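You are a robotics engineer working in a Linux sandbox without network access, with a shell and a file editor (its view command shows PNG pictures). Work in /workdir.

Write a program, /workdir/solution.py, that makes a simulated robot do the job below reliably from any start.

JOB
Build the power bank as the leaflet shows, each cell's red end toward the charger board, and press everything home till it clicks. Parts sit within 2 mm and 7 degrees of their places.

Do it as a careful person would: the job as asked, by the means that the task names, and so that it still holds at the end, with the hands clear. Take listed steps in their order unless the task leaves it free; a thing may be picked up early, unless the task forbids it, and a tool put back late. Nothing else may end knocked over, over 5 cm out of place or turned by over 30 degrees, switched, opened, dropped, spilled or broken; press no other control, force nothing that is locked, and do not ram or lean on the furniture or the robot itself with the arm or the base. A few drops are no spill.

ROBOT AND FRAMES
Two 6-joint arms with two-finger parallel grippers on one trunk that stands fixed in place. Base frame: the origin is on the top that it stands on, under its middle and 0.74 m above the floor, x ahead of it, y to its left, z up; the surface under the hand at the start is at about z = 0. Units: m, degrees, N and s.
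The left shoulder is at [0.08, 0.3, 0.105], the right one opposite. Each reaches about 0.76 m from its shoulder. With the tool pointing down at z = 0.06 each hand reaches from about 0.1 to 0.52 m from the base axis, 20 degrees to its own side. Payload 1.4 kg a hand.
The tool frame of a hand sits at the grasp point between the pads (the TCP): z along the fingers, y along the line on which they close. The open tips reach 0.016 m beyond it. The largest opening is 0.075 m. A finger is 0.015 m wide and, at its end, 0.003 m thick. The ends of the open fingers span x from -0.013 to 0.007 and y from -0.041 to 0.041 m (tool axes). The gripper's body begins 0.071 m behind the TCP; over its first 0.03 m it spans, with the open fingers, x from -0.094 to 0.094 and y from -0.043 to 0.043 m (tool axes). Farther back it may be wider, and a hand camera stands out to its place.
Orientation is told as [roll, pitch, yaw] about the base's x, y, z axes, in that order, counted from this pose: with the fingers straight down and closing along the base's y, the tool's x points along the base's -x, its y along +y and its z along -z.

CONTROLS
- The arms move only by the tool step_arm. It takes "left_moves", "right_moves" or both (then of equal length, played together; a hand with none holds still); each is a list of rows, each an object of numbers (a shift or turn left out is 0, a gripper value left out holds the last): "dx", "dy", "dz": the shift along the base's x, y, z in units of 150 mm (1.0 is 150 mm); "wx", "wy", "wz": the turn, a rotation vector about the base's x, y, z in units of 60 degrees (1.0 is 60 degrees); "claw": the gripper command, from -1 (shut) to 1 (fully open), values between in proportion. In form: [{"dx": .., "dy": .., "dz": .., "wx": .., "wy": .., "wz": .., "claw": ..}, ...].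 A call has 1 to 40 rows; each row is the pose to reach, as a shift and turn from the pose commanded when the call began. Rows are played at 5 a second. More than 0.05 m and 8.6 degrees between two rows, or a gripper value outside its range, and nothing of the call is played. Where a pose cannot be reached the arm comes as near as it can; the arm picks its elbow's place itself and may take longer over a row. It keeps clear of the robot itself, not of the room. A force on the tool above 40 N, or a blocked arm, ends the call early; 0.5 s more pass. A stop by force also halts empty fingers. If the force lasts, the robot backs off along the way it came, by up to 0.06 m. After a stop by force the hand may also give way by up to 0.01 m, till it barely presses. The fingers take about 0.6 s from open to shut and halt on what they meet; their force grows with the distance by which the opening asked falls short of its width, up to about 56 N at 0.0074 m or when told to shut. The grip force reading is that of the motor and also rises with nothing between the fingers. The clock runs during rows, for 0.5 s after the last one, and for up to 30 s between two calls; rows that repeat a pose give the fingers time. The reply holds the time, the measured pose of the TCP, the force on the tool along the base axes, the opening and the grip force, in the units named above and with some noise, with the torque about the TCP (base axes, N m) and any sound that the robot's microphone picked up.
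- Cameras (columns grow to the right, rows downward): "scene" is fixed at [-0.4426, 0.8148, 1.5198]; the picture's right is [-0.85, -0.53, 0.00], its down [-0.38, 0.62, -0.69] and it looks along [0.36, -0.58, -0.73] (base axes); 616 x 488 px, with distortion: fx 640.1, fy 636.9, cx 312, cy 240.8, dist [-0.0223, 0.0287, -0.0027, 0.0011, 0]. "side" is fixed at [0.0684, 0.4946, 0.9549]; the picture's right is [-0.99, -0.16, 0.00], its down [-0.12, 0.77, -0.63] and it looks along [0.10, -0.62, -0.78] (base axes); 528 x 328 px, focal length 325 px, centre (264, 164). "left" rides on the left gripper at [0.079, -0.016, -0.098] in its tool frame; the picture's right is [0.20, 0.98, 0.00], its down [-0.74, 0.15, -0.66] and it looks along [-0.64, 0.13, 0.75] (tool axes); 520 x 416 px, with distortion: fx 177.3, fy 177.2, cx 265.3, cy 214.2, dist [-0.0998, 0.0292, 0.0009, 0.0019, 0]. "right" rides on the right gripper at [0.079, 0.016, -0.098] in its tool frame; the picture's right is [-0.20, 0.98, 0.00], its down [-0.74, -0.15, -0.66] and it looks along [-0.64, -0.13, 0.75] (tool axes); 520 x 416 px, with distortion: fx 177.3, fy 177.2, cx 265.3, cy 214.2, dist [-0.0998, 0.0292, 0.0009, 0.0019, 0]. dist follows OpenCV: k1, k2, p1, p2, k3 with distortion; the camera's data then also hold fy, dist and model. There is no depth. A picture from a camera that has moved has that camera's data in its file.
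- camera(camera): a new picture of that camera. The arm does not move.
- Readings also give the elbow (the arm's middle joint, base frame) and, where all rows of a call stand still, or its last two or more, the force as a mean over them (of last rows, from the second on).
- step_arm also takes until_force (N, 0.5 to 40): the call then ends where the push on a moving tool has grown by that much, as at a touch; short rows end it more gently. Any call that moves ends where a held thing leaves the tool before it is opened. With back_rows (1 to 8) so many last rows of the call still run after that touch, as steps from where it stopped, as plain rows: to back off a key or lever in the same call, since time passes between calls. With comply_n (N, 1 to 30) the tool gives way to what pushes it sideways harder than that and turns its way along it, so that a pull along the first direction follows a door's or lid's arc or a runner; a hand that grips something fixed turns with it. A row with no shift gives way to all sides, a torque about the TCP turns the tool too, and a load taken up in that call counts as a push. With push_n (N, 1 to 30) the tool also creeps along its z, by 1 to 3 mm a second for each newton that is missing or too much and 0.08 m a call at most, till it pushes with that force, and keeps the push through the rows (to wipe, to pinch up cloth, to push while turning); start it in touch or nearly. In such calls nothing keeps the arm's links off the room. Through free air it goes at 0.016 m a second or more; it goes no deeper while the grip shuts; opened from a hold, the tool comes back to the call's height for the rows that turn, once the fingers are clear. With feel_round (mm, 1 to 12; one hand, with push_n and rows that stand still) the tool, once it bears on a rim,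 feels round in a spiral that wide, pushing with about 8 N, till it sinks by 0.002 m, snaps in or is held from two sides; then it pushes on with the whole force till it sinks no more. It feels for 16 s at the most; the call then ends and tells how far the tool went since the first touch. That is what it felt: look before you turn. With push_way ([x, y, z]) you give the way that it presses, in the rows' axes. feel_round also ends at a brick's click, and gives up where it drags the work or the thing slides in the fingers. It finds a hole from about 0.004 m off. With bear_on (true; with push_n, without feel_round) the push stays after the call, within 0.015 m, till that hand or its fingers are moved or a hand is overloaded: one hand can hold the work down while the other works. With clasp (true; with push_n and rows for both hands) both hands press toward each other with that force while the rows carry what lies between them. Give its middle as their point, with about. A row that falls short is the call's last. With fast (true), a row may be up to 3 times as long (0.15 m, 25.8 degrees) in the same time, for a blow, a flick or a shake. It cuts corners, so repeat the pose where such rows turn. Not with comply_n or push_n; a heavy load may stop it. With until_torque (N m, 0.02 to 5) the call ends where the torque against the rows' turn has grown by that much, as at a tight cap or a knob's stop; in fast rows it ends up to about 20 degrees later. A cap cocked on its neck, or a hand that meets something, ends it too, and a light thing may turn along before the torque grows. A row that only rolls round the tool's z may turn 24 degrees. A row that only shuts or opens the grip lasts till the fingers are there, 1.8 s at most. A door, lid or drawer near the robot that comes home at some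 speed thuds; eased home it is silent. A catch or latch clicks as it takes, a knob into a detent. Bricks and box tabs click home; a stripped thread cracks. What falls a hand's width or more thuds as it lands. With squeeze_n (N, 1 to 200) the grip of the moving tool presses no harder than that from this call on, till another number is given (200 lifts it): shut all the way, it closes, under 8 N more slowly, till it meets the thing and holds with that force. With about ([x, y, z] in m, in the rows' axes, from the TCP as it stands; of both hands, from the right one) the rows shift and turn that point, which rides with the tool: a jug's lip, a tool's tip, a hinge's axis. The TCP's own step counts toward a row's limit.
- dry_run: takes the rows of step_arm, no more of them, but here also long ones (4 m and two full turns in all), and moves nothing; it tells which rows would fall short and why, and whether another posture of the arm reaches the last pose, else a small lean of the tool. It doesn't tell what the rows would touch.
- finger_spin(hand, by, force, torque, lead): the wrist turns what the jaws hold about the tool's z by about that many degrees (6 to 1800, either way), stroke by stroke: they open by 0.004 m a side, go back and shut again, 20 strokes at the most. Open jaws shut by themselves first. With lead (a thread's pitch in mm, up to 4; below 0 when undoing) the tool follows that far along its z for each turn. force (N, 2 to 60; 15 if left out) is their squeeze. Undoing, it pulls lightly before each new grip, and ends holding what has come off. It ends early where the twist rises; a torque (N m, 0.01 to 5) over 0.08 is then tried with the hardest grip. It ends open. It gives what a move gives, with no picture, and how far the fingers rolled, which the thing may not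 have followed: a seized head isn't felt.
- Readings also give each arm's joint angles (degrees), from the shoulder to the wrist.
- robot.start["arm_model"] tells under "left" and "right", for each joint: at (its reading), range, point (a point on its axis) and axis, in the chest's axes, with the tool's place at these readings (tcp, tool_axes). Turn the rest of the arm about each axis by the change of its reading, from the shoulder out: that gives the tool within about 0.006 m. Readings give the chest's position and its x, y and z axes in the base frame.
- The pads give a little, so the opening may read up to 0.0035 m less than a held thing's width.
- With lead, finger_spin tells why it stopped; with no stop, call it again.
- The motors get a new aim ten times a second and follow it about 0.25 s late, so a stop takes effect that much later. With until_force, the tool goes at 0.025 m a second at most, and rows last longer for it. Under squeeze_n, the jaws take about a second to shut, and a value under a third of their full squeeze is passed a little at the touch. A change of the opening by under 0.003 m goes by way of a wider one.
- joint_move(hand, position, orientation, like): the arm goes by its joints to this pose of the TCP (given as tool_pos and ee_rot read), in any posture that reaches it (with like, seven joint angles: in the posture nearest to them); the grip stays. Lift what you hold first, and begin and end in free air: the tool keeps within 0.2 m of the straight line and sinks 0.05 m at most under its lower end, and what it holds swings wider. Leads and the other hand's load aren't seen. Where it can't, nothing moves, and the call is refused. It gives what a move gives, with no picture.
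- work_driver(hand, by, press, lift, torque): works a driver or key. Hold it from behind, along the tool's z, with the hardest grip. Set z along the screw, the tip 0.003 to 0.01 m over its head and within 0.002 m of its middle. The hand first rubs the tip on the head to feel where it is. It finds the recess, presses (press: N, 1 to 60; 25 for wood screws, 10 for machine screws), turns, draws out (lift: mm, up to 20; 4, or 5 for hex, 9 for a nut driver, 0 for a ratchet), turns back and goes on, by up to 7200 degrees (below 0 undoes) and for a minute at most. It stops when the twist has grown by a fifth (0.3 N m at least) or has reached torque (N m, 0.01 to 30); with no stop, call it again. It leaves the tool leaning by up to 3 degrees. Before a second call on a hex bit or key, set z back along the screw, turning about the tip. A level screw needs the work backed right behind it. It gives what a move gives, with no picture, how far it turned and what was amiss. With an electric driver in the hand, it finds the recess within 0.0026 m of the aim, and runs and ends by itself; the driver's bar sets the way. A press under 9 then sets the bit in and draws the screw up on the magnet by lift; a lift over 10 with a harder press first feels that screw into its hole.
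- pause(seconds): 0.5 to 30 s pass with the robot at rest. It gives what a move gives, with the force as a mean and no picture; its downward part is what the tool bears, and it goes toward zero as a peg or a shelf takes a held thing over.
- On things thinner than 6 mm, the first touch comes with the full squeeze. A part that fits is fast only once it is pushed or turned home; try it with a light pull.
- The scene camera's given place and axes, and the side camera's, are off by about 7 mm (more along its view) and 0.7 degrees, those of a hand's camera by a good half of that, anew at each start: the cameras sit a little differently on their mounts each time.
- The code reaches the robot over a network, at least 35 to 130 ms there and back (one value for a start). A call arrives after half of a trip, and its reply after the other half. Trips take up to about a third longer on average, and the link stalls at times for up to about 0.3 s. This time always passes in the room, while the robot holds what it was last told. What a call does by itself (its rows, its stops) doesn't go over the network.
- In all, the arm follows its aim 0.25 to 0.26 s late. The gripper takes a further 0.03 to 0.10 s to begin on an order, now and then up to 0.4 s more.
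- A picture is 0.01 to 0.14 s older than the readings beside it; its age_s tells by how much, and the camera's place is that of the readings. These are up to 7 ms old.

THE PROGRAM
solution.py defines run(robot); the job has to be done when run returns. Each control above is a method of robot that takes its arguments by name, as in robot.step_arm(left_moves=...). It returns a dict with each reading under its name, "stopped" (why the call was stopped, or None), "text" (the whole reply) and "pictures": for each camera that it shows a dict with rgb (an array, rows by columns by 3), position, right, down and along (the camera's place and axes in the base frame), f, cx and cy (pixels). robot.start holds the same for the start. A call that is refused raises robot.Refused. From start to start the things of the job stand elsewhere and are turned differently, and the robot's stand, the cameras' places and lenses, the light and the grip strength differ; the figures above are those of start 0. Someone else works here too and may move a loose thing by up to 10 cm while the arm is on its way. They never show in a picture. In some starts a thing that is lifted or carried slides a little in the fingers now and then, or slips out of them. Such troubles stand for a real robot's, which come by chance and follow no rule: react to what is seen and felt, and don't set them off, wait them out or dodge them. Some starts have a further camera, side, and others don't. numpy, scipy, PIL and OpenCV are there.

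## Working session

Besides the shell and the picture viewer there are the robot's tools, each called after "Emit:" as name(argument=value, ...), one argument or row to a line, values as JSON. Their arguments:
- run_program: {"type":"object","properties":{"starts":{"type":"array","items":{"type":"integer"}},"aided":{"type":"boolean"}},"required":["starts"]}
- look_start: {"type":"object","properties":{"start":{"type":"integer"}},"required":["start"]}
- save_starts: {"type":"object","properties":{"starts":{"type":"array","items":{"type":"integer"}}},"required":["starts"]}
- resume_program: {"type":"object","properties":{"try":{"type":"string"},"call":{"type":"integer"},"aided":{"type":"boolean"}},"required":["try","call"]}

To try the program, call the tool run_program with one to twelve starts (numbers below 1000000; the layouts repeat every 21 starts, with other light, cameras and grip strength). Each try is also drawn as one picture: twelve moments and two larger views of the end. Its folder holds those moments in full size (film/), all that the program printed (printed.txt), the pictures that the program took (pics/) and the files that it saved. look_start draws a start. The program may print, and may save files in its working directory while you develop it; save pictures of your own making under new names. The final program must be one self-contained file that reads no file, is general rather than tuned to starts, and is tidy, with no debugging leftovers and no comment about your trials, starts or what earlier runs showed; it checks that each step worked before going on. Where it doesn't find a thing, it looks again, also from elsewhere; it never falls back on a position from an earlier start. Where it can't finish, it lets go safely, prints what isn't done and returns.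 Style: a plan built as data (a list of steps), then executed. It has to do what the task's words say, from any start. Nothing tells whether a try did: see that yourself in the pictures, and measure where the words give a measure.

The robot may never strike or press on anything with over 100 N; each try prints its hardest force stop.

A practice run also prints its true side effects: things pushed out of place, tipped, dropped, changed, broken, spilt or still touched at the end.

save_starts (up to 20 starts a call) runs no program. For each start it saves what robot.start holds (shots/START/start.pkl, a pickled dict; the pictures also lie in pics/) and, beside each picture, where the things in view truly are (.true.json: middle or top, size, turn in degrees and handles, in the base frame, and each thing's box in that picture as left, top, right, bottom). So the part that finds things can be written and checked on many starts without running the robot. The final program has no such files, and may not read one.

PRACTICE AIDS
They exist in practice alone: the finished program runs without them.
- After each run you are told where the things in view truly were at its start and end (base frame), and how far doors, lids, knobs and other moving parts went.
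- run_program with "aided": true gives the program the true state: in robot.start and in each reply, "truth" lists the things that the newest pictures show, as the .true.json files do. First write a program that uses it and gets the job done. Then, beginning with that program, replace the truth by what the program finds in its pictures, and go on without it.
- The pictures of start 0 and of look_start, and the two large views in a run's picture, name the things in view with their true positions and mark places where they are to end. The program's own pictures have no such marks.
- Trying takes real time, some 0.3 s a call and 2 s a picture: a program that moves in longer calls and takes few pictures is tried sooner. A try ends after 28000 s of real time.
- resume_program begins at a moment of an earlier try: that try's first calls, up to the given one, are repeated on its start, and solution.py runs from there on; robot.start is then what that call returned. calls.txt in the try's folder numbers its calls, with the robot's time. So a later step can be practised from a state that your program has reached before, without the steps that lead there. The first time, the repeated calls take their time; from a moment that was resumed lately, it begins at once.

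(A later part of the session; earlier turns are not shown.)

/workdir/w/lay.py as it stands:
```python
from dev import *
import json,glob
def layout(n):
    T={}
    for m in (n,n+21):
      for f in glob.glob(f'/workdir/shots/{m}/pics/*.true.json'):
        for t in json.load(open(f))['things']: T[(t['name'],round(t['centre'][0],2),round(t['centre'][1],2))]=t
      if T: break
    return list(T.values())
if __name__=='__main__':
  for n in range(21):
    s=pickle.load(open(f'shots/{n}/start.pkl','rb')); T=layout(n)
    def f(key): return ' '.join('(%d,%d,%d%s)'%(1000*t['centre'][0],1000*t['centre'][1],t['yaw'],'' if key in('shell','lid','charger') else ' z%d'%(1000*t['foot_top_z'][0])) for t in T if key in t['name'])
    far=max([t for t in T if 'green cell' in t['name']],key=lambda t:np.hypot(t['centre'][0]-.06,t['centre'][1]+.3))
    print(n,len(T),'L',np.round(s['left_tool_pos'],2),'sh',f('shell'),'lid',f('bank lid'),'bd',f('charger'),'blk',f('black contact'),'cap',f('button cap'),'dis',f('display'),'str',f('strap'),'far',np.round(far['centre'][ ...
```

```bash
cd /workdir && cat src/i_work.py src/j_plan.py; cat w/hook.py
```

```text
# ---------------------------------------------------------------- the work

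SQUEEZE = 15
RESTAGING = 16


@dataclass
class Step:
    """A part to put in.

    place: its seat in the shell's frame.
    stages: the poses, counted from the seat, through which it goes in; the first is clear of everything.
    presses: the points of it to press on, each with these forces (N) in turn.
    clicks: whether it clicks when it is home.
    peeps: how far aside to hold it for a look at the shell.
    """
    name: str
    kind: str
    place: tuple
    stages: list
    presses: list
    forces: tuple
    clicks: bool = True
    peeps: tuple = (0,)


class Builder(Bench):
    """Fetches the parts, puts them in and presses them home."""

    def seat(self, step):
        return self.shell @ frame(step.place)

    def landing(self, step, hold, grip):
        return landing(self.room, step.kind, hold, grip, self.seat(step) @ step.stages[-1], self.assembly())

    def options(self, part, step):
        """Picks of the part, the easiest first, each with whether it lets the part go straight to its seat."""
        options, landings = [], {}
        for pick in itertools.islice(picks(self.room, part.kind, part.pose, self.others(part)), 32):
            key = pick.hold.tobytes()
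            if key not in landings:
                landings[key] = self.landing(step, pick.hold, pick.grip)[0]
            failures = sum(np.allclose(pick.reach, reach) for reach in part.tried)
            options.append((pick.cost + 3 * failures + min(landings[key], RESTAGING), pick, landings[key] < np.inf))
        return [option[1:] for option in sorted(options, key=first)]

    def choose(self, step):
        """Finds a part for the step and looks at it closely; returns that part, its fit, and how to pick it."""
        for _ in range(8):
            part = self.find(step.kind)
            if fit := self.locate(part):
                for pick, _ in self.options(part, step)[:12]:
                    with contextlib.suppress(Unreachable):
                        self.way(part.pose @ pick.reach, pick.opening)
                        part.tried.append(pick.reach)
                        return part, fit, pick
                part.worth = 0.01
        raise Trouble(f'no {step.kind} was found that can be reached')

    def close_in(self, part, far, pick):
        """Brings the open fingers to just over the part, and sights it from there."""
        def near():
            top = carry(part.pose, SHAPES[part.kind].corners)[:, 2].max()
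            return drawn_back(part.pose @ pick.reach, load_of(pick.opening), top + 7)

        self.travel(near() @ frame((0, 0, -12)), pick.opening)
        for _ in range(3):
            self.arm.settle(near(), within=1.2)
            view = self.look()
            doubt = far.doubt + ARM_SLACK * (1, 1, 0.1, 0, 0, 1)
            close = view.fit(LOOKS[part.kind], far.pose, doubt, self.assembly(), reach=3)
            if close.seen > 0.3 and close.support < 0.3:
                raise Trouble(f'the {part.kind} has moved')
            if close.support > 0.68:
                part.pose = close.pose
            if length((inverse(view.hand) @ near())[:2, 3]) < 1.8:
                break

    def gripping(self, grip):
        return max(1.5, grip.width - 4.5) < self.arm.opening

    def pick_up(self, part, pick):
        arm, hand, roomy = self.arm, part.pose @ pick.reach, pick.opening > pick.grip.width + 7
        arm.glide(hand, pace=6, shake=0.6 * roomy)
        if roomy and length(offset(arm.pose, hand)[:3]) > 1.8:
            arm.glide(hand, shake=1)
        if pick.grip.width < 6:
            arm.grip(pick.grip.width + 1.3, SQUEEZE)
        arm.grip(0, SQUEEZE)
        if not self.gripping(pick.grip) or arm.opening > pick.grip.width + 2 + 10 * abs(pick.reach[2, 1]):
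            arm.grip(pick.opening)
            raise Trouble(f'the grip on the {part.kind} failed')
        slip = (inverse(hand) @ arm.pose)[:3, 3] * (1, 0, 1)
        self.loose.remove(part)
        self.held, self.grip = Part(part.kind, inverse(pick.hold @ frame(slip))), pick.grip
        arm.glide(raised(hand, 12))

    def bare_spots(self, radius):
        """Spots with that much bare table round them, the handiest first."""
        room = 5 * cv2.distanceTransform(np.pad(self.bare, 1).astype(np.uint8), cv2.DIST_L2, 5)[1:-1, 1:-1]
        for part in self.loose:
            room = np.minimum(room, SHAPES[part.kind].distance(carry(inverse(part.pose), TABLE + (0, 0, part.middle[2]))))
        room = np.minimum(room, SHAPES['shell'].distance(carry(inverse(self.shell), TABLE)))
        cost = np.abs(length(TABLE - self.arm.chain.foot) - 250) / 60 + 2 * np.maximum(radius + 10 - room, 0) / 10
        cost[(room < radius) | (TABLE[..., 1] > -20)] = np.inf
        while np.isfinite(cost.min()):
            spot = TABLE[np.unravel_index(cost.argmin(), cost.shape)]
            cost[length(TABLE - spot) < 25] = np.inf
            yield spot

    def footprint_is_bare(self, kind, pose):
        corners = carry(pose, SHAPES[kind].corners)[:, :2]
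        outline = cv2.convexHull(np.rint((corners - TABLE[0, 0, :2])[:, ::-1] / 5).astype(np.int32))
        under = cv2.dilate(cv2.fillConvexPoly(np.zeros(self.bare.shape, np.uint8), outline, 1), np.ones((5, 5)))
        return self.bare[under > 0].all()

    def resting_places(self, step):
        """Poses on the bare table for the held part, from which it can go straight to its seat."""
        kind, hold, load = self.held.kind, inverse(self.held.pose), self.load()
        narrow = np.ptp(SHAPES[kind].corners, axis=0)[:2].min() / 2
        for spot in itertools.islice(self.bare_spots(narrow + 12), 25):
            for turn in (90, -90, 65, -65, 115, -115, 0, 180, 35, -35, 145, -145):
                pose = frame(spot, (0, 0, heading(spot - self.arm.chain.foot) + turn))
                pose = raised(pose, 0.7 - underside(kind, pose))
                if (self.footprint_is_bare(kind, pose) and self.room.strain(pose @ hold, load) < 4 and
                        self.room.strain(drawn_back(pose @ hold, load, CRUISE), load) < 4 and
                        finger_room(pose @ hold, (min(self.grip.width + 10, 75),), self.others()) > 2 and
                        any(straight for _, straight in self.options(Part(kind, pose), step)[:1])):
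                    yield pose
                    break

    def put_down(self, step):
        """Lays the held part on the table."""
        kind = self.held.kind
        for pose in itertools.islice(self.resting_places(step), 8):
            with contextlib.suppress(Unreachable):
                self.way(pose @ inverse(self.held.pose), self.grip.width + 10)
                self.travel(raised(pose @ inverse(self.held.pose), CRUISE))
                view = self.look()
                self.sight_held(view, GRIPPED)
                under = carry(pose, SHAPES[kind].corners) * (1, 1, 0)
                shown = view.shows('table', under[view.in_sight(under, self.in_hand(view))])
                if not len(shown) or shown.mean() > 0.8:
                    hand = pose @ inverse(self.held.pose)
                    hand = raised(hand, max(0, 0.5 - finger_room(hand, (self.grip.width,), [], 0)))
                    self.arm.glide(hand)
                    self.loose.append(Part(kind, pose, 20))
                    return self.let_go(hand, 10)
        raise Trouble(f'there is no room to lay the {kind} down')

    def fetch(self, step):
        """Gets a part into the hand so that it can go to its seat; returns its turn there."""
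        for _ in range(3):
            if not self.held:
                part, far, pick = self.choose(step)
                self.close_in(part, far, pick)
                self.pick_up(part, pick)
            cost, turn = self.landing(step, inverse(self.held.pose), self.grip)
            if cost < np.inf:
                return turn
            self.put_down(step)
        raise Trouble(f'the {step.kind} cannot be turned to suit its seat')

    def hand_at(self, step, stage, turn):
        """The hand's pose for a stage of the step, as low as the fingers have room to go."""
        hand = self.seat(step) @ stage @ turn @ inverse(self.held.pose)
        return raised(hand, min(22, drop_height(hand, self.grip, self.assembly())))

    def peep(self, step, turn, aside):
        """Carries the part over the shell, and sights both; returns the shell's pose."""
        for _ in range(3):
            hand = self.hand_at(step, frame((0, aside, 0)) @ step.stages[0], turn)
            self.travel(raised(hand, max(0, CRUISE - 2 - carry(hand, self.load())[:, 2].min())))
            view = self.look()
            if not self.sight_held(view, GRIPPED):
                raise Trouble(f'the {step.kind} is not where it was gripped')
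            if self.sight_shell(view):
                return self.shell
            self.find_shell()
        raise Trouble('the shell is not seen from over the seat')

    def align(self, step, turn):
        """Brings the held part to just over its seat."""
        poses = [self.peep(step, turn, aside) for aside in step.peeps]
        if length(offset(poses[0], poses[-1])) > 5:
            raise Trouble('the shell has moved')
        self.shell = nudged(poses[0], offset(poses[-1], poses[0]) / 2)
        for _ in range(5):
            self.arm.settle(self.hand_at(step, step.stages[0], turn), within=0.5)
            view = self.look()
            if not self.sight_held(view, STEADY) or not (any(step.peeps) or self.sight_shell(view)):
                raise Trouble(f'the {step.kind} or the shell has moved')
            if length(offset(view.hand, self.hand_at(step, step.stages[0], turn))[:2]) < 0.6:
                break

    def lower(self, hand):
        """Moves the held part on in short stretches, shaking it in; tells whether it got there."""
        start = self.arm.chain.pose(self.arm.goal)
        way = offset(hand, start)
        for share in np.linspace(0, 1, int(length(way[:3]) / 8) + 2)[1:]:
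            pose = nudged(start, share * way)
            for shake in (0.6, 1):
                self.arm.glide(pose, pace=4, shake=shake)
                if self.arm.pose[2, 3] - pose[2, 3] < 3:
                    break
            else:
                return False
        return True

    def kept_in_grip(self):
        """Whether the held part has stayed put between the pads, as far as a picture tells."""
        before = self.held.pose
        self.sight_held(self.look(), STEADY, self.assembly())
        change = offset(self.held.pose, before)
        return length(change[:3]) < 2.5 and length(change[3:]) < 6

    def let_go(self, hand, slack):
        self.arm.grip(self.grip.width + slack)
        self.held = None
        self.arm.glide(drawn_back(hand, self.load(), 36))

    def insert(self, step, turn):
        self.align(step, turn)
        hands = [self.hand_at(step, stage, turn) for stage in step.stages[1:]]
        clicks = self.arm.clicks
        if not (all(map(self.lower, hands)) and self.kept_in_grip()) and self.arm.clicks <= clicks:
            raise Trouble(f'the {step.kind} does not go in')
        self.placed = True
        self.let_go(hands[-1], self.grip.slack)

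    def pressing_pose(self, step, point):
        now, load = self.arm.pose, load_of(0)
        hands = [self.seat(step) @ Grip(point, yaw, 0, -2).hold(pitch) for yaw in range(0, 360, 90) for pitch in either_way((0, 12, 24))]
        return min(hands, key=lambda hand: self.room.strain(hand, load) + length(offset(hand, now)[3:]) / 60 +
                   angle_between(hand[:3, 2], -UP) / 6 + 9 * (finger_room(hand, (0,), self.assembly()) < 0.3))

    def press(self, step, point, clicks):
        """Presses on a point of the part with the shut fingertips, harder each time, until it clicks.

        Tells whether the fingertips met the part at the height that it has on its seat.
        """
        arm, hand, load = self.arm, self.pressing_pose(step, point), load_of(0)
        near = drawn_back(hand, load, max(hand[2, 3] + 8, 26))
        if length(offset(near, arm.pose)[3:]) > 30:
            self.travel(drawn_back(hand, load, CRUISE), 0)
        arm.settle(near, 0, within=1)
        arm.glide(hand, pace=4)
        level = True
        for force in step.forces:
            if arm.clicks > clicks or not level:
                break
            arm.push(hand, force)
            level = -4.5 < arm.pose[2, 3] - hand[2, 3] < 3.5
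        arm.play([arm.solve(hand)])
        arm.glide(drawn_back(hand, load, 36))
        return level

    def fasten(self, step, clicks):
        """Presses the placed part home; tells whether it is there."""
        for point in step.presses:
            if self.arm.clicks > clicks:
                break
            self.sight_shell(self.look())
            if not self.press(step, point, clicks):
                break
            if not step.clicks:
                return True
        return self.arm.clicks > clicks

    def examine(self, step):
        """Looks at a part that did not go home. Unless it lies well, it counts as loose again."""
        self.find_shell()
        part = Part(step.kind, self.seat(step), 20, askew=True)
        self.loose.append(part)
        if self.locate(part):
            error = offset(part.pose, self.seat(step))
            if length(error[:2]) < 1.8 and error[2] < 3 and angle_between(part.pose[:3, 0], self.shell[:3, 0]) < 6:
                return self.loose.remove(part)
        self.placed = False

    def recover(self):
        """After a mishap: takes note of a lost part, rises clear, and finds the arm's aim again."""
        arm = self.arm
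        if self.held and not self.gripping(self.grip):
            self.loose.append(Part(self.held.kind, levelled(arm.pose @ self.held.pose, min(LEVELS[self.held.kind])), 20))
            self.held = None
        with contextlib.suppress(Trouble):
            if not self.held and arm.opening > 1.5:
                arm.grip(arm.opening + 3)
            arm.settle(drawn_back(arm.pose, self.load(), CRUISE), within=1, tries=4)

    def do(self, step):
        """Carries a step out, trying again after each mishap."""
        self.placed, clicks = False, self.arm.clicks
        for _ in range(8):
            try:
                if not self.placed:
                    turn = self.fetch(step)
                    clicks = self.arm.clicks
                    self.insert(step, turn)
                if self.fasten(step, clicks):
                    return self.seated.append(Part(step.kind, frame(step.place)))
                self.examine(step)
            except Trouble as trouble:
                print(f'{step.name}: {trouble}')
                self.recover()
        raise Trouble(f'the {step.name} could not be put in')

    def stand_clear(self, step):
        """Lays down what the hand still holds, and lifts the hand away."""
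        if self.held:
            with contextlib.suppress(Trouble):
                self.put_down(step)
        with contextlib.suppress(Trouble):
            next(self.looks_from([raised(pose, 30) for pose in self.outlooks(FIRST_LOOKS)]), None)


# ---------------------------------------------------------------- the plan

GENTLY = (3, 5, 6.5, 8, 9.5, 11, 13, 15, 18)
FIRMLY = (4, 8, 12, 16, 20, 24)


def straight_down(height):
    return [frame((0, 0, height)), frame()]


def one_end_first(way):
    """A cell has little room between the strips: one end dips in and slides up to its strip, then the rest follows."""
    return [frame((way * x, 0, z), (0, way * 8, 0)) for x, z in ((-3, 24.5), (-3, 14.5), (2, 14.5), (2, 5))]


def make_plan():
    """The leaflet's steps, in its order."""
    plan = [Step('charger board', 'board', (-73.7, 0, 8.4), straight_down(20), [(0, 3, 1.6)], FIRMLY),
            Step('button cap', 'cap', (-68.3, -11.3, 12.7), [frame((0, 0, 9)), frame((0, 0, 0.8))], [(0, 0, 15)], GENTLY),
            Step('display', 'display', (-73.6, 3, 9.6), straight_down(19), [(0, 0, 15.2)], GENTLY)]
    plan += [Step(kind, kind, (x, 0, 3.9), straight_down(24), [(0, 12, 17)], (4, 8, 12), clicks=False)
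             for kind, x in (('red strip', -56), ('yellow strip', 14), ('black strip', 84))]
    plan += [Step(f'{lane} cell of the {row} row', 'cell', (x, y, 12.9), one_end_first(way), [(0, 0, 9)], FIRMLY)
             for row, x, way in (('first', -21, -1), ('second', 49, 1))
             for lane, y in (('middle', 0), ('right', -22.05), ('left', 22.05))]
    plan += [Step(f'{row} strap', 'strap', (x, 0, 17.7), straight_down(10), [(0, 0, 6)], FIRMLY)
             for row, x in (('first', -21), ('second', 49))]
    return plan + [Step('lid', 'lid', (0, 0, 21), straight_down(9), [(0, 0, 5.4), (-50, 0, 5.4), (60, 0, 5.4)], FIRMLY,
                        peeps=(45, -45))]


def run(robot):
    builder, plan = Builder(robot), make_plan()
    try:
        builder.get_bearings()
        while plan:
            builder.do(plan[0])
            print(f'{plan.pop(0).name}: in place')
    except (Trouble, robot.Refused) as trouble:
        print(f'Stopped: {trouble}. Not done: {", ".join(step.name for step in plan)}.')
    builder.stand_clear(plan[0] if plan else None)
"""Development harness: logging, checkpoints, overlays."""
import sys; sys.path.insert(0,'/workdir/w')
import pickle, time, os, traceback
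import bank
from bank import *
np.set_printoptions(precision=2,suppress=True,linewidth=200)
class Proxy:
    def __init__(s,robot,n=0): s.r=robot; s.n=n; s.start=robot.start; s.Refused=robot.Refused; s.t=0; s.truth=None
    def step_arm(s,**k):
        s.n+=1; r=s.r.step_arm(**k); s.t=r['t']; s.last=r
        s.odd(r)
        return r
    def odd(s,r):
        extra=[l for l in r['text'].split('\n') if not l.startswith(('left_','right_','chest','t:','truth','right joints allow','left joints allow','stops so far')) and l.strip()]
        if r.get('stopped') or extra: log('   !!',r.get('stopped'),extra[:4])
    def camera(s,**k):
        s.n+=1; r=s.r.camera(**k); s.lastcam=r; s.truth=r.get('truth')
        if 'heard' in r['text']: log('  !! in camera call',[l for l in r['text'].split('\n') if 'heard' in l])
        return r
    def dry_run(s,**k):
        s.n+=1; r=s.r.dry_run(**k)
        if 'fall short' in r['text']: log('   ?? dry',len(k['right_moves']),r['text'].replace('\n',' ')[:230])
        if 'heard' in r['text']: log('  !! in dry run',r['text'])
        return r
    def pause(s,**k): s.n+=1; return s.r.pause(**k)
RAW=[False]; P=[None]; DEPTH=[0]; F=[None]; VIEWS=[]
def log(*a):
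    if F[0] is None: F[0]=open('log.txt','w')
    print('[%d %.0fs]'%(P[0].n,P[0].t),*a,file=F[0],flush=True)
def short(x):
    if isinstance(x,np.ndarray) and x.shape==(4,4): return 'P(%.1f,%.1f,%.1f h%.1f t%.1f)'%(*x[:3,3],heading(x[:3,0]),min(angle_between(x[:3,2],UP),angle_between(x[:3,2],-UP)))
    if isinstance(x,Part): return '%s@%s'%(x.kind,short(x.pose))
    if isinstance(x,Step): return x.name
    if isinstance(x,View): return 'v%d'%getattr(x,'n',-1)
    if isinstance(x,Pick): return 'Pick(%s y%d w%.0f o%.0f c%.1f)'%(short(x.reach),x.grip.yaw,x.grip.width,x.opening,x.cost)
    if isinstance(x,Fit): return 'Fit(%s s%.2f v%.2f)'%(short(x.pose),x.support,x.seen)
    if isinstance(x,(list,tuple)): return '('+' '.join(short(i) for i in x[:6])+')' if len(x)<=6 else '[%d]'%len(x)
    if isinstance(x,np.ndarray): return str(x.round(2)) if x.size<=24 else 'arr'
    if isinstance(x,(float,np.floating)): return '%.2f'%x
    return str(x)[:40]
def trace(cls,name,after=None):
    if not hasattr(cls,name): return
    f=getattr(cls,name)
    def g(self,*a,**k):
        before=' '.join(short(x) for x in a)+' '+' '.join('%s=%s'%(n,short(x)) for n,x in k.items()); DEPTH[0]+=1
        try: r=f(self,*a,**k)
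        except Trouble as e:
            DEPTH[0]-=1; log(' '*DEPTH[0]+name,before,'TROUBLE',e); raise
        DEPTH[0]-=1; log(' '*DEPTH[0]+name,before,'->',short(r),after(self,a,k,r) if after else ''); return r
    setattr(cls,name,g)
_look=Bench.look
def look(self):
    v=_look(self); v.n=P[0].n; v.fits=[]; v.truth=P[0].truth; VIEWS.append(v); return v
Bench.look=look
_fit=View.fit
def fit(self,shape,*a,**k):
    f=_fit(self,shape,*a,**k)
    if hasattr(self,'fits'): self.fits.append(([n for n,s in [*SHAPES.items(),*LOOKS.items()] if s is shape][0],f))
    return f
View.fit=fit
def flush():
    for v in VIEWS:
        w=View(np.clip(v.rgb,0,255).round().astype(np.uint8),v.lens,v.joints,v.hand,v.mount,v.opening); w.n,w.fits,w.truth=v.n,v.fits,v.truth
        pickle.dump(w,open('v%d.pkl'%v.n,'wb'))
    VIEWS.clear()
def save(b,tag):
    r=b.robot; b.robot=b.arm.robot=None; pickle.dump((b,r.n),open('state_%s.pkl'%tag,'wb')); b.robot=b.arm.robot=r; flush(); log('=== SAVED',tag,'call',r.n)
def recal(b,run):
    import glob
    V=[pickle.load(open(f,'rb')) for f in sorted(glob.glob('/workdir/runs/%s/v*.pkl'%run))]
    for v in V: v.rgb=v.rgb.astype(np.float32)
    b.calibrate(V); b.loose=[p for p in b.loose if p.worth>.2]
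def start(robot,state=None):
    if state:
        b,n=pickle.load(open('/workdir/runs/'+state,'rb')); P[0]=b.robot=b.arm.robot=Proxy(robot,n); return b
    P[0]=Proxy(robot); return Builder(P[0])
lastfit=lambda s,a,k,r: short(a[0].fits[-1][1]) if a[0].fits else ''
err=lambda s,a,k,r: 'err %s F %s'%(short(offset(s.pose,a[0])),short(s.force))
for n in ('choose','pick_up','align','insert','press','find','put_down','let_go','recover','fetch','sight_loose','lower','find_shell','fasten','examine','kept_in_grip','stand_clear'): trace(Builder,n)
trace(Builder,'close_in',lambda s,a,k,r:'END '+short(VIEWS[-1].fits[-1][1])); trace(Bench,'locate',lambda s,a,k,r:versus(s,a[0].kind,a[0].pose) if r else '')
trace(Bench,'calibrate',lambda s,a,k,r:short(s.shell)+short(s.arm.chain.errors))
trace(Chain,'calibrate'); trace(Room,'measure',lambda s,a,k,r:short(s.wall)+short(s.stand)+str([(int(a),int(b)) for a,b in zip(s.leaflets,s.leaflets[1:]) if b-a>11]))
trace(Bench,'fit_mount',lambda s,a,k,r:short(offset(s.mount,s.given)))
trace(Bench,'get_bearings',lambda s,a,k,r:'\n'+'\n'.join('     %s %.2f'%(short(p),p.worth) for p in s.loose))
trace(Bench,'sight_shell',lastfit); trace(Bench,'sight_held',lambda s,a,k,r:lastfit(s,a,k,r)+' held '+short(s.held.pose)+' '+versus(s,s.held.kind,a[0].hand@s.held.pose))
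trace(Arm,'settle',err); trace(Arm,'glide',err); trace(Arm,'push',err); trace(Arm,'grip',lambda s,a,k,r:'%.1f at %s'%(s.opening,short(s.pose)))
NAME={'shell':'shell','lid':'bank lid','cell':'green cell','strap':'strap','board':'charger','display':'display','cap':'button cap','red strip':'red contact','yellow strip':'yellow contact','black strip':'black contact'}
def true_in_shell(kind,near,truth=None):
    truth=truth or P[0].truth or []; sh=[t for t in truth if 'bank shell' in t['name']]
    if not sh: return 'no shell'
    sh=sh[0]; S=frame(1000*np.array(sh['centre'])-(0,0,12),(0,0,sh['yaw']))
    c=[(carry(inverse(S),1000*np.array(t['centre'])),t) for t in truth if NAME[kind] in t['name']]
    if not c: return 'none'
    p,t=min(c,key=lambda x:length(x[0]-near)); return 'TRUE (%.1f,%.1f,%.1f) y%.0f t%.0f foot%.0f'%(*p,wrapped(t['yaw']-sh['yaw']),t['tilt'],1000*t['foot_top_z'][0])
def versus(b,kind,pose):
    L=inverse(b.shell)@pose; m=carry(L,SHAPES[kind].middle)
    return 'EST (%.1f,%.1f,%.1f) y%.0f t%.0f '%(*m,heading(L[:3,0]),angle_between(L[:3,2],UP))+true_in_shell(kind,m)
def guarded(f):
    def run(robot):
        t=time.time()
        try: f(robot)
        except Exception: log(traceback.format_exc()); print(traceback.format_exc()[-600:])
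        flush(); print('calls',P[0].n,'sim %.0f real %.0f cpu %.0f'%(P[0].t,time.time()-t,time.process_time()))
    return run

def report(b):
    """True state of everything in the shell."""
    truth=P[0].truth or []; sh=[t for t in truth if 'bank shell' in t['name']]
    if not sh: return 'no shell'
    sh=sh[0]; S=frame(1000*np.array(sh['centre'])-(0,0,12),(0,0,sh['yaw'])); out=['shell %s %s'%(sh['centre'],sh['yaw'])]
    for t in truth:
        p=carry(inverse(S),1000*np.array(t['centre']))
        if t is not sh and abs(p[0])<100 and abs(p[1])<40: out.append('%s(%.0f,%.0f,%.0f y%.0f t%.0f)'%(t['name'].split()[-1] if 'strip' not in t['name'] else t['name'].split()[0],*p,wrapped(t['yaw']-sh['yaw']),t['tilt']))
    return ' '.join(out)
def explore(b,first=0,last=99):
    for k,step in enumerate(make_plan()):
        if not first<=k<=last: continue
        try: b.do(step)
        except Trouble as e:
            log('STEP FAILED',step.name,e)
            if b.held: log('still holding'); save(b,k+1); return
        b.look(); log('STATE',step.name,report(b)); save(b,k+1)
    b.stand_clear(None)
_recover=Builder.recover
def recover(s):
    log('MISHAP',sys.exc_info()[1]); _recover(s)
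Builder.recover=recover
```

```bash
cd /workdir && cat w/lg.sh w/show.py w/data.py w/plantest.py w/ed.py; for s in 7 10 14 20 17; do echo == $s; grep "?? dry" runs/035_start$s/log.txt | cut -c1-330 | awk '{k=$0; sub(/^\[[^]]*\]/,"",k); if(!(k in seen)){seen[k]=1; print}}' | head -5; done
```

```text
#!/bin/sh
# lg.sh RUN START [from-call] [to-call] : condensed log
awk -v a=${3:-0} -v b=${4:-99999} '{n=substr($1,2)+0; if ($1 ~ /^\[/ && n>=a && n<=b) print}' /workdir/runs/$(printf %03d $1)_start$2/log.txt | grep -v -E "SAVED|calibrate|let_go|find |insert .*->|pick_up.*->|fetch|fasten|TROUBLE|align .*->|sight_shell.*True|lower .*True|kept_in_grip.*True|(glide|push|settle).*-> None err \[ ?-?[01]\.[0-9]* +-?[01]\.[0-9]* +-?[01]\..*F \[ ?-?[0-3]\.[0-9]* +-?[0-3]\.[0-9]* +-?[0-${Z:-3}]\.[0-9]* *\]${X:+|$X}" | sed -E 's/ +/ /g; s/(err \[ ?[^ ]+ [^ ]+ [^ ]+)[^]]*/\1/; s/ arr( [^ ]*| \(.*\))? -> (True|False) Fit\(P\([^)]*\)/ \2/; s/close_in .*END/close_in/; s/locate .*->/locate/; s/(sight_loose v[0-9]+) .*->/\1/; s/(choose [a-z ]*) -> .*Pick/\1 Pick/; s/^\[([0-9]+) [0-9]+s\]/\1/; s/-> None //; s/push P\([^)]*\)/push/; s/(STATE [a-z ]*) shell .* ([a-z]+\([^)]*\))$/\1/; s/(grip .*) at P.*/\1/; s/ of the (first|second) row//; s/lower P\([^)]*\)/lower/; s/ (pace|shake|within|tries)=[0-9.]*//g' | cut -c1-${W:-170}
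from dev import *
import glob
def load(run,n):
    r,s=str(run).split('_') if '_' in str(run) else (run,'*')
    d=glob.glob('/workdir/runs/%03d_start%s'%(int(r),s))[0]; v=pickle.load(open(f'{d}/v{n}.pkl','rb')); v.rgb=v.rgb.astype(np.float32); return v
def crop(v,box,size,items=(),gam=.7):
    im=(255*(np.clip(v.rgb,0,255)/255)**gam).astype(np.uint8); x0,y0,x1,y1=box; sc=size/(x1-x0)
    o=cv2.resize(im[y0:y1,x0:x1],None,fx=sc,fy=sc,interpolation=cv2.INTER_CUBIC)
    for shape,pose in items:
        e=v.edges(shape,pose)[0]
        if len(e):
            for p in v.traced(e,pose)[0]: cv2.circle(o,(int(((p[0]-x0+.5)*sc-.5)*16),int(((p[1]-y0+.5)*sc-.5)*16)),12,(255,0,255),-1,cv2.LINE_AA,4)
    return o
def around_point(v,p,half=60):
    u=np.clip(v.pixels(np.array(p,float)),(half,half*3//4),(520-half,416-half*3//4)).astype(int); return (u[0]-half,u[1]-half*3//4,u[0]+half,u[1]+half*3//4)
if __name__=='__main__':
    # show.py run_start n1,n2 [x0,y0,x1,y1 | @x,y,z,half] [raw|both]
    run=sys.argv[1]; ns=sys.argv[2].split(','); spec=sys.argv[3] if len(sys.argv)>3 else '110,40,410,260'; ims=[];lab=[]
    both=len(sys.argv)>4 and sys.argv[4]=='both'; raw=len(sys.argv)>4 and sys.argv[4]=='raw'
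    for n in ns:
        v=load(run,n); last={}
        if spec[0]=='@': q=list(map(float,spec[1:].split(','))); box=around_point(v,q[:3],int(q[3]))
        else: box=tuple(map(int,spec.split(',')))
        for k,f in v.fits:
            if k not in last or f.support>=last[k].support-.1: last[k]=f
        size=600 if len(ns)*(1+both)<=4 else 420
        if both or raw: ims.append(crop(v,box,size)); lab.append(n)
        if not raw: ims.append(crop(v,box,size,[(SHAPES[k],f.pose) for k,f in last.items() if f.support>.3])); lab.append(n)
    sheet(ims,min(len(ims),2 if size==600 else 3),'/workdir/w/a.png',labels=lab)
from show import *
from hook import NAME
def views_of(d):
    for f in sorted(glob.glob(d+'/v*.pkl'),key=lambda f:int(f.split('/v')[-1][:-4])):
        v=pickle.load(open(f,'rb')); v.rgb=v.rgb.astype(np.float32); v.dir=d; yield v
def tpose(kind,t):
    P=truth_pose(t)
    if kind=='cell': P[2,3]=1000*t['centre'][2]
    return P
def bench_of(d,tag=0):
    return pickle.load(open(d+'/state_%s.pkl'%tag,'rb'))
def to_vision(d):
    b,n=bench_of(d)
    for v in views_of(d):
        sh=[t for t in (v.truth or []) if 'bank shell' in t['name']]
        if sh and v.n<=n: T=truth_pose(sh[0])
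        if v.n>n: break
    return raised(levelled(b.shell)@inverse(T),.7),b
def true_parts(v,M,kind): return [M@tpose(kind,t) for t in (v.truth or []) if NAME[kind] in t['name'] and (t['tilt']<10 or kind=='cell')]
from lay import *
NAME={'shell':'shell','lid':'bank lid','cell':'green cell','strap':'strap','board':'charger','display':'display','cap':'button cap','red strip':'red contact','yellow strip':'yellow contact','black strip':'black contact'}
def tp(kind,t):
    P=truth_pose(t)
    if kind=='cell': P[2,3]=1000*t['centre'][2]
    return P
class R: pass
def mock(n):
    s=pickle.load(open(f'/workdir/shots/{n}/start.pkl','rb')); T=layout(n); r=R(); r.start=s; b=Builder(r); room=b.room
    dy={2:50,6:100,7:100,11:100,12:50,15:100,19:50,20:100}.get(n,0); dx=-50 if n in (2,19) else 0
    room.wall=frame((300,-748+dy,0),(0,0,-90)); room.stand=frame((530+dx,-300+dy,0)); room.leaflets=np.r_[-260:170:10,340:700:10].astype(float)
    parts=[Part(k,raised(tp(k,t),.7),1) for k in NAME for t in T if NAME[k] in t['name']]; b.shell=parts[0].pose; b.loose=parts[1:]
    return b
if __name__=='__main__':
  for n in map(int,sys.argv[1:] or range(21)):
    b=mock(n); t0=time.time(); out=[]
    for step in make_plan():
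        mine=sorted([p for p in b.loose if p.kind==step.kind],key=lambda p:length(p.pose[:2,3]-b.shell[:2,3]))
        if not mine: out.append(step.kind+':-'); continue
        p=mine[0]; o=b.options(p,step); V=b.vantages(p,[]); b.loose.remove(p)
        tl=lambda pk:round(angle_between(pk.reach[:3,2],-UP)); nv='' if len(V)>5 else '/V%d'%len(V)
        if o and o[0][1]: out.append('%s%s%s'%(step.kind[:2],'/t%d'%tl(o[0][0]) if tl(o[0][0]) else '',nv))
        else: out.append('%s:%s%s'%(step.kind[:3].upper(),'STAGE/t%d'%tl(o[0][0]) if o else 'NONE%s'%p.pose[:2,3].round(),nv))
        b.seated.append(Part(step.kind,frame(step.place)))
    print(n,'%.0fs'%(time.time()-t0),' '.join(out),flush=True)
def sub(f,a,b):
    f='/workdir/src/'+f; s=open(f).read(); assert s.count(a)==1,(f,a,s.count(a)); open(f,'w').write(s.replace(a,b))
def between(f,a,b,new):
    f='/workdir/src/'+f; s=open(f).read(); i=s.index(a); j=s.index(b,i) if b else len(s); open(f,'w').write(s[:i]+new+s[j:])
== 7
[79 90s]    ?? dry 26 right hand would fall short: row 21, 22, 23, 24, 25, 26 (row 21: joint 6 at its end (1 is at the shoulder); short by 0.005 m and 136.0 degrees; another posture of the arm reaches the last pose)
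[80 90s]    ?? dry 32 right hand would fall short: row 27, 28, 29, 30, 31, 32 (row 27: joint 6 at its end (1 is at the shoulder); short by 0.004 m and 136.0 degrees; another posture of the arm reaches the last pose)
[81 90s]    ?? dry 28 right hand would fall short: row 19, 20, 21, 22, 23, 24, 25, 26, 27, 28 (row 19: joint 6 at its end (1 is at the shoulder); short by 0.006 m and 152.0 degrees; another posture of the arm reaches the last pose)
[82 90s]    ?? dry 34 right hand would fall short: row 25, 26, 27, 28, 29, 30, 31, 32, 33, 34 (row 25: joint 6 at its end (1 is at the shoulder); short by 0.006 m and 152.0 degrees; another posture of the arm reaches the last pose)
[84 94s]    ?? dry 24 right hand would fall short: row 19, 20, 21, 22, 23, 24 (row 19: joint 6 at its end (1 is at the shoulder); short by 0.004 m and 136.0 degrees; another posture of the arm reaches the last pose)
== 10
[153 198s]    ?? dry 17 right hand would fall short: row 17 (row 17: the arm would meet the robot's body; short by 0.009 m and 2.0 degrees; no clear posture reaches the last pose from here; it does with the tool turned by [21.0, 21.0, -1.0] degrees about
[154 198s]    ?? dry 19 right hand would fall short: row 19 (row 19: the arm would meet the robot's body; short by 0.009 m and 2.0 degrees; no clear posture reaches the last pose from here; it does with the tool turned by [21.0, 21.0, -1.0] degrees about
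[155 198s]    ?? dry 23 right hand would fall short: row 21, 23 (row 21: the arm would meet the robot's body; short by 0.004 m and 0.0 degrees; no clear posture reaches the last pose from here; it does with the tool turned by [21.0, 21.0, -1.0] degrees a
[156 198s]    ?? dry 17 right hand would fall short: row 17 (row 17: the arm would meet the robot's body; short by 0.005 m and 1.0 degrees; no clear posture reaches the last pose from here; it does with the tool turned by [1.0, 14.0, 5.0] degrees about t
[157 198s]    ?? dry 19 right hand would fall short: row 19 (row 19: the arm would meet the robot's body; short by 0.006 m and 1.0 degrees; no clear posture reaches the last pose from here; it does with the tool turned by [1.0, 14.0, 5.0] degrees about t
== 14
[159 213s]    ?? dry 23 right hand would fall short: row 20, 21, 23 (row 20: the arm would meet the robot's body; short by 0.007 m and 0.0 degrees; no clear posture reaches the last pose from here; it does with the tool turned by [6.0, 27.0, 12.0] degree
[160 213s]    ?? dry 23 right hand would fall short: row 20, 21, 23 (row 20: the arm would meet the robot's body; short by 0.005 m and 0.0 degrees; no clear posture reaches the last pose from here; it does with the tool turned by [6.0, 27.0, 12.0] degree
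[161 213s]    ?? dry 27 right hand would fall short: row 24, 25, 26, 27 (row 24: the arm would meet the robot's body; short by 0.006 m and 0.0 degrees; no clear posture reaches the last pose from here; it does with the tool turned by [6.0, 27.0, 12.0] de
[162 213s]    ?? dry 23 right hand would fall short: row 20, 21, 23 (row 20: the arm would meet the robot's body; short by 0.007 m and 0.0 degrees; no clear posture reaches the last pose from here)
[163 213s]    ?? dry 23 right hand would fall short: row 20, 21, 23 (row 20: the arm would meet the robot's body; short by 0.004 m and 0.0 degrees; no clear posture reaches the last pose from here)
== 20
[714 1114s]    ?? dry 30 right hand would fall short: row 16, 17, 18, 19, 20, 21, 22, 23, 24, 25, 26, 27, 28, 29, 30 (row 16: the arm would meet the robot's body; short by 0.008 m and 7.0 degrees; no clear posture reaches the last pose from here; it does 
[715 1114s]    ?? dry 36 right hand would fall short: row 25, 26, 27, 28, 29, 30, 31, 32, 33, 34, 35, 36 (row 25: joint 6 at its end (1 is at the shoulder); short by 0.002 m and 173.0 degrees; no clear posture reaches the last pose from here; it does with
[716 1114s]    ?? dry 21 right hand would fall short: row 15, 16, 17, 18, 19, 20, 21 (row 15: joint 6 at its end (1 is at the shoulder); short by 0.012 m and 170.0 degrees; no clear posture reaches the last pose from here; it does with the tool turned by 
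[718 1118s]    ?? dry 28 right hand would fall short: row 14, 15, 16, 17, 18, 19, 20, 21, 22, 23, 24, 25, 26, 27, 28 (row 14: the arm would meet the robot's body; short by 0.007 m and 7.0 degrees; no clear posture reaches the last pose from here; it does 
[719 1118s]    ?? dry 34 right hand would fall short: row 23, 24, 25, 26, 27, 28, 29, 30, 31, 32, 33, 34 (row 23: joint 6 at its end (1 is at the shoulder); short by 0.002 m and 173.0 degrees; no clear posture reaches the last pose from here; it does with
== 17
[386 574s]    ?? dry 22 right hand would fall short: row 22 (row 22: the arm would meet the robot's body; short by 0.004 m and 1.0 degrees; no clear posture reaches the last pose from here; it does with the tool turned by [-8.0, 12.0, 0.0] degrees about 
[387 574s]    ?? dry 21 right hand would fall short: row 21 (row 21: the arm would meet the robot's body; short by 0.004 m and 1.0 degrees; no clear posture reaches the last pose from here; it does with the tool turned by [-8.0, 12.0, 0.0] degrees about 
[388 574s]    ?? dry 26 right hand would fall short: row 26 (row 26: the arm would meet the robot's body; short by 0.005 m and 1.0 degrees; no clear posture reaches the last pose from here; it does with the tool turned by [-8.0, 12.0, 0.0] degrees about 
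```

```bash
cd /workdir && for s in 7 10 14 20 17 0 1 2 6 9 13 15; do echo == $s; grep "?? dry" runs/035_start$s/log.txt | sed -E 's/row [0-9, ]+\(/(/; s/; short.*//' | awk '{k=$0; sub(/^\[[^]]*\] +\?\? dry [0-9]+/,"",k); sub(/row [0-9]+/,"",k); if(k!=last){last=k; print}}' | cut -c1-150 | head -8; done; sh w/lg.sh 35 7 60 90; sh w/lg.sh 35 10 335 360
```

```text
== 7
[79 90s]    ?? dry 26 right hand would fall short: (row 21: joint 6 at its end (1 is at the shoulder)
== 10
[153 198s]    ?? dry 17 right hand would fall short: (row 17: the arm would meet the robot's body
[352 497s]    ?? dry 30 right hand would fall short: (row 23: joint 6 at its end (1 is at the shoulder)
== 14
[159 213s]    ?? dry 23 right hand would fall short: (row 20: the arm would meet the robot's body
[409 625s]    ?? dry 22 right hand would fall short: (row 18: joint 6 at its end (1 is at the shoulder)
== 20
[714 1114s]    ?? dry 30 right hand would fall short: (row 16: the arm would meet the robot's body
[715 1114s]    ?? dry 36 right hand would fall short: (row 25: joint 6 at its end (1 is at the shoulder)
[718 1118s]    ?? dry 28 right hand would fall short: (row 14: the arm would meet the robot's body
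[719 1118s]    ?? dry 34 right hand would fall short: (row 23: joint 6 at its end (1 is at the shoulder)
[722 1121s]    ?? dry 28 right hand would fall short: (row 14: the arm would meet the robot's body
[723 1121s]    ?? dry 34 right hand would fall short: (row 23: joint 6 at its end (1 is at the shoulder)
[726 1125s]    ?? dry 28 right hand would fall short: (row 14: the arm would meet the robot's body
[727 1125s]    ?? dry 34 right hand would fall short: (row 23: joint 6 at its end (1 is at the shoulder)
== 17
[386 574s]    ?? dry 22 right hand would fall short: (row 22: the arm would meet the robot's body
== 0
== 1
[40 32s]    ?? dry 10 right hand would fall short: (row 10: the arm would meet the robot's body
== 2
[308 432s]    ?? dry 25 right hand would fall short: (row 19: the arm would meet the robot's body
[469 635s]    ?? dry 25 right hand would fall short: (row 15: joint 6 at its end (1 is at the shoulder)
[526 728s]    ?? dry 25 right hand would fall short: (row 19: the arm would meet the robot's body
== 6
== 9
== 13
[974 1100s]    ?? dry 18 right hand would fall short: (row 16: the arm would meet the robot's body
== 15
63 measure [21] P(60.0,-644.1,0.0 h-90.0 t0.0)P(531.9,-291.9,0.0 h1.0 t0.0)[(-380, -360), (-350, -150), (300, 440)]
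63 get_bearings 
66 sight_loose v66 Fit(P(296.5,-4.9,15.2 h-81.7 t0.1) s0.92 v1.00) 
69 sight_loose v69 Fit(P(297.3,-5.7,15.2 h-81.9 t0.2) s0.85 v1.00) 
69 locate Fit(P(296.8,-4.5,13.7 h-81.8 t0.1) s0.85 v1.00) EST (201.4,-42.4,17.7) y-170 t0 TRUE (202.6,-41.0,18.0) y-170 t0 foot13
70 choose charger board Pick(P(-3.0,0.0,5.7 h-0.0 t0.0) y180 w55 o67 c0.9)) 
73 glide P(296.4,-1.5,28.8 h-81.8 t0.1) None err [-0.36 -0.71 -2.12] F [ 0.7 1.2 -1. ]
73 settle P(296.4,-1.5,28.8 h-81.8 t0.1) err [-0.36 -0.71 -2.12] F [ 0.7 1.2 -1. ]
74 close_in Fit(P(296.6,-3.1,14.1 h-81.7 t0.1) s0.69 v1.00)
75 glide P(296.2,-0.2,19.8 h-81.7 t0.1) err [-0.26 2.12 1.17] F [1.6 1.5 0.6]
77 grip 0 15 54.6
78 glide P(296.2,-0.2,31.8 h-81.7 t0.1) err [-0.66 -1.52 -2.27] F [ 0.6 0.3 -0.9]
79 ?? dry 26 right hand would fall short: row 21, 22, 23, 24, 25, 26 (row 21: joint 6 at its end (1 is at the shoulder); short by 0.005 m and 136.0 degrees; another postu
80 ?? dry 32 right hand would fall short: row 27, 28, 29, 30, 31, 32 (row 27: joint 6 at its end (1 is at the shoulder); short by 0.004 m and 136.0 degrees; another postu
81 ?? dry 28 right hand would fall short: row 19, 20, 21, 22, 23, 24, 25, 26, 27, 28 (row 19: joint 6 at its end (1 is at the shoulder); short by 0.006 m and 152.0 degree
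82 ?? dry 34 right hand would fall short: row 25, 26, 27, 28, 29, 30, 31, 32, 33, 34 (row 25: joint 6 at its end (1 is at the shoulder); short by 0.006 m and 152.0 degree
82 MISHAP there is no clear way
83 recover 
84 ?? dry 24 right hand would fall short: row 19, 20, 21, 22, 23, 24 (row 19: joint 6 at its end (1 is at the shoulder); short by 0.004 m and 136.0 degrees; another postu
85 ?? dry 30 right hand would fall short: row 25, 26, 27, 28, 29, 30 (row 25: joint 6 at its end (1 is at the shoulder); short by 0.004 m and 135.0 degrees; another postu
86 ?? dry 26 right hand would fall short: row 17, 18, 19, 20, 21, 22, 23, 24, 25, 26 (row 17: joint 6 at its end (1 is at the shoulder); short by 0.006 m and 152.0 degree
87 ?? dry 32 right hand would fall short: row 23, 24, 25, 26, 27, 28, 29, 30, 31, 32 (row 23: joint 6 at its end (1 is at the shoulder); short by 0.005 m and 152.0 degree
87 MISHAP there is no clear way
88 recover 
89 ?? dry 24 right hand would fall short: row 19, 20, 21, 22, 23, 24 (row 19: joint 6 at its end (1 is at the shoulder); short by 0.004 m and 136.0 degrees; another postu
90 ?? dry 30 right hand would fall short: row 25, 26, 27, 28, 29, 30 (row 25: joint 6 at its end (1 is at the shoulder); short by 0.004 m and 135.0 degrees; another postu
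336 press black strip (0 12 17) 3 -> True 
337 STATE black strip
340 sight_loose v340 Fit(P(171.4,-411.6,8.4 h60.1 t1.7) s0.97 v1.00) 
343 sight_loose v343 Fit(P(172.6,-410.1,7.1 h60.5 t0.8) s0.92 v1.00) 
343 locate Fit(P(171.2,-411.3,9.7 h60.3 t0.1) s0.92 v1.00) EST (95.6,-70.3,9.8) y157 t0 TRUE (94.1,-69.0,9.0) y157 t0 foot0
344 choose middle cell Pick(P(-0.0,0.0,-2.5 h-0.0 t0.0) y180 w18 o30 c1.3)) 
348 close_in Fit(P(172.6,-411.4,9.5 h60.5 t0.0) s0.89 v1.00)
350 grip 0 15 17.1
352 ?? dry 30 right hand would fall short: row 23, 24, 25, 26, 27, 28, 29, 30 (row 23: joint 6 at its end (1 is at the shoulder); short by 0.004 m and 163.0 degrees; anot
353 ?? dry 29 right hand would fall short: row 19, 20, 21, 22, 23, 24, 25, 26, 27, 28, 29 (row 19: joint 6 at its end (1 is at the shoulder); short by 0.008 m and 178.0 d
354 ?? dry 33 right hand would fall short: row 22, 23, 24, 25, 26, 27, 28, 29, 30, 31, 32, 33 (row 22: joint 6 at its end (1 is at the shoulder); short by 0.007 m and 183
354 MISHAP there is no clear way
355 recover 
356 ?? dry 27 right hand would fall short: row 20, 21, 22, 23, 24, 25, 26, 27 (row 20: joint 6 at its end (1 is at the shoulder); short by 0.004 m and 163.0 degrees; anot
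357 ?? dry 26 right hand would fall short: row 16, 17, 18, 19, 20, 21, 22, 23, 24, 25, 26 (row 16: joint 6 at its end (1 is at the shoulder); short by 0.008 m and 178.0 d
358 ?? dry 30 right hand would fall short: row 19, 20, 21, 22, 23, 24, 25, 26, 27, 28, 29, 30 (row 19: joint 6 at its end (1 is at the shoulder); short by 0.006 m and 183
358 MISHAP there is no clear way
360 recover 
```

```bash
cd /workdir
for s in 0 6; do grep -E "calibrate|measure|mount" runs/035_start$s/log.txt | sed -E 's/ +/ /g' | cut -c1-260 | head -14; echo; done
```

```text
[12 8s] fit_mount (v3 v6 v9 v12) -> None [ 3.68 0.49 1.8 0.03 -0.37 0.01]
[12 8s] calibrate (v3 v6 v9 v12) -> 0 None[ 0. 0. 0. 0. 0. 0.16 0.03 0.95 1.3 0. 0. -0.77 -1.4 0. 0. 0.1 0. ]
[15 10s] calibrate ((v15 Fit(P(71.8,-525.7,-0.3 h-71.9 t2.2) s0.78 v1.00))) -> (P(63.6,-516.6,0.0 h-71.9 t0.0) [0.08]) 
[15 10s] calibrate (v3 v6 v9 v12 v15) -> 1 P(63.6,-516.6,0.0 h-71.9 t0.0)[ 0.41 0.29 1.56 0.28 0. 0.16 0.03 0.95 1.3 0.07 -0.01 -0.77 -1.4 0. -0.02 0.1 0.01]
[27 24s] fit_mount [9] -> None [ 3.54 0.49 1.95 0.01 -0.37 0.03]
[27 24s] calibrate ((v18 Fit(P(62.5,-518.6,1.8 h-71.8 t0.4) s0.79 v0.99)) (v21 Fit(P(64.2,-518.0,0.8 h-71.5 t0.6) s0.80 v1.00)) (v24 Fit(P(61.7,-518.4,1.6 h-71.8 t0.4) s0.76 v1.00)) (v27 Fit(P(62.9,-517.4,2.2 h-71.6 t0.4) s0.79 v1.00)) (v15 Fit(P(63.6,-516.7,-
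[27 24s] calibrate [9] -> 5 P(61.2,-514.6,0.0 h-71.3 t0.0)[-0.08 1.07 1.54 0.51 -0.47 0.16 0.03 0.81 1.4 0.29 -0.03 -0.87 -0.77 0.5 -0.26 0.01 -0.12]
[27 24s] measure [9] -> None P(52.1,-751.9,0.0 h-91.0 t0.0)P(487.9,-307.5,0.0 h-1.0 t0.0)[(-480, -350), (-310, -290), (190, 350)]
[39 39s] calibrate (v30 v33 v36 v39) -> 0 P(61.2,-514.6,0.0 h-71.3 t0.0)[-0.08 1.07 1.54 0.51 -0.47 0.16 0.03 0.81 1.4 0.29 -0.03 -0.87 -0.77 0.5 -0.26 0.01 -0.12]
[69 65s] fit_mount [14] -> None [ 3.59 0.45 2.09 -0.02 -0.4 0.03]
[69 65s] calibrate [7] -> (P(61.1,-513.6,0.0 h-71.9 t0.0) [2.12 1.39 1.91 1.22 1.76 1.33 2.01]) 
[69 65s] calibrate [14] -> 7 P(61.1,-513.6,0.0 h-71.9 t0.0)[-0.19 1.15 1.62 0.52 0.16 0.16 0.02 0.97 1.23 0.24 -0.05 -0.83 -0.95 -0.14 -0.1 0.06 -0.08]
[69 65s] measure [14] -> None P(52.1,-751.9,0.0 h-91.0 t0.0)P(484.0,-300.0,0.0 h0.0 t0.0)[(-490, -360), (-320, -300), (140, 160), (160, 390)]
[81 81s] calibrate (v72 v75 v78 v81) -> 0 P(61.1,-513.6,0.0 h-71.9 t0.0)[-0.19 1.15 1.62 0.52 0.16 0.16 0.02 0.97 1.23 0.24 -0.05 -0.83 -0.95 -0.14 -0.1 0.06 -0.08]

[12 8s] fit_mount (v3 v6 v9 v12) -> None [-1.44 1.18 3.48 -0.04 0.15 0.16]
[12 8s] calibrate ((v3 Fit(P(236.5,-176.3,-1.9 h-157.3 t1.5) s0.78 v0.92)) (v6 Fit(P(240.0,-176.5,0.6 h-157.5 t0.9) s0.78 v1.00))) -> (P(237.6,-183.4,0.0 h-157.1 t0.0) [1.07 0.99]) 
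[12 8s] calibrate (v3 v6 v9 v12) -> 2 P(237.6,-183.4,0.0 h-157.1 t0.0)[ 0.04 -0.08 0.76 1.12 -0.37 0.16 0.03 0.95 1.3 0.05 -0.02 -0.78 -1.4 -0. -0.01 0.1 0. ]
[42 36s] fit_mount [14] -> None [-1.6 1.19 3.79 -0.07 0.12 0.2 ]
[42 36s] calibrate [7] -> (P(238.4,-182.9,0.0 h-156.8 t0.0) [2.5 1.84 1.77 1.47 1.59 2.18 1.04]) 
[42 36s] calibrate [14] -> 7 P(238.4,-182.9,0.0 h-156.8 t0.0)[ 0.07 -0.23 0.76 1.11 -0.66 0.16 0.03 0.93 1.26 0.04 0.03 -0.74 -1.68 0.04 0.03 0.09 -0.06]
[42 36s] measure [14] -> None P(47.9,-647.8,0.0 h-92.0 t0.0)P(496.0,-300.0,0.0 h0.0 t0.0)[(-480, -220), (-160, -90), (350, 680)]
[54 49s] calibrate ((v45 Fit(P(238.1,-182.2,-1.0 h-156.6 t0.7) s0.78 v0.91)) (v48 Fit(P(238.7,-182.8,0.1 h-156.9 t0.4) s0.79 v1.00))) -> (P(238.0,-185.0,0.0 h-157.1 t0.0) [1.16 1.01]) 
[54 49s] calibrate (v45 v48 v51 v54) -> 2 P(238.0,-185.0,0.0 h-157.1 t0.0)[-0.2 -0.01 0.83 1.52 -0.31 0.16 0.03 0.95 1.3 0.05 -0.03 -0.79 -1.4 -0. -0.01 0.11 0. ]
[84 77s] fit_mount [14] -> None [-1.57 1.17 3.66 -0.06 0.15 0.18]
[84 77s] calibrate [8] -> (P(238.5,-183.3,0.0 h-156.8 t0.0) [1.45 1.42 1.95 1.2 1.47 1.47 2.42 1.4 ]) 
[84 77s] calibrate [14] -> 8 P(238.5,-183.3,0.0 h-156.8 t0.0)[-0.03 -0.25 0.79 1.17 -0.57 0.16 0.03 0.9 1.34 -0.09 0.11 -0.68 -1.7 -0.22 -0.07 0.11 -0.08]
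[84 77s] measure [14] -> None P(53.9,-651.9,0.0 h-91.0 t0.0)P(496.0,-300.0,0.0 h0.0 t0.0)[(-490, -450), (-450, -220), (-160, -90)]
[96 90s] calibrate ((v87 Fit(P(239.0,-182.6,-0.5 h-156.7 t0.5) s0.78 v0.90)) (v90 Fit(P(239.4,-183.5,0.1 h-157.0 t0.1) s0.80 v0.99))) -> (P(237.9,-184.5,0.0 h-157.1 t0.0) [0.76 0.71]) 
```

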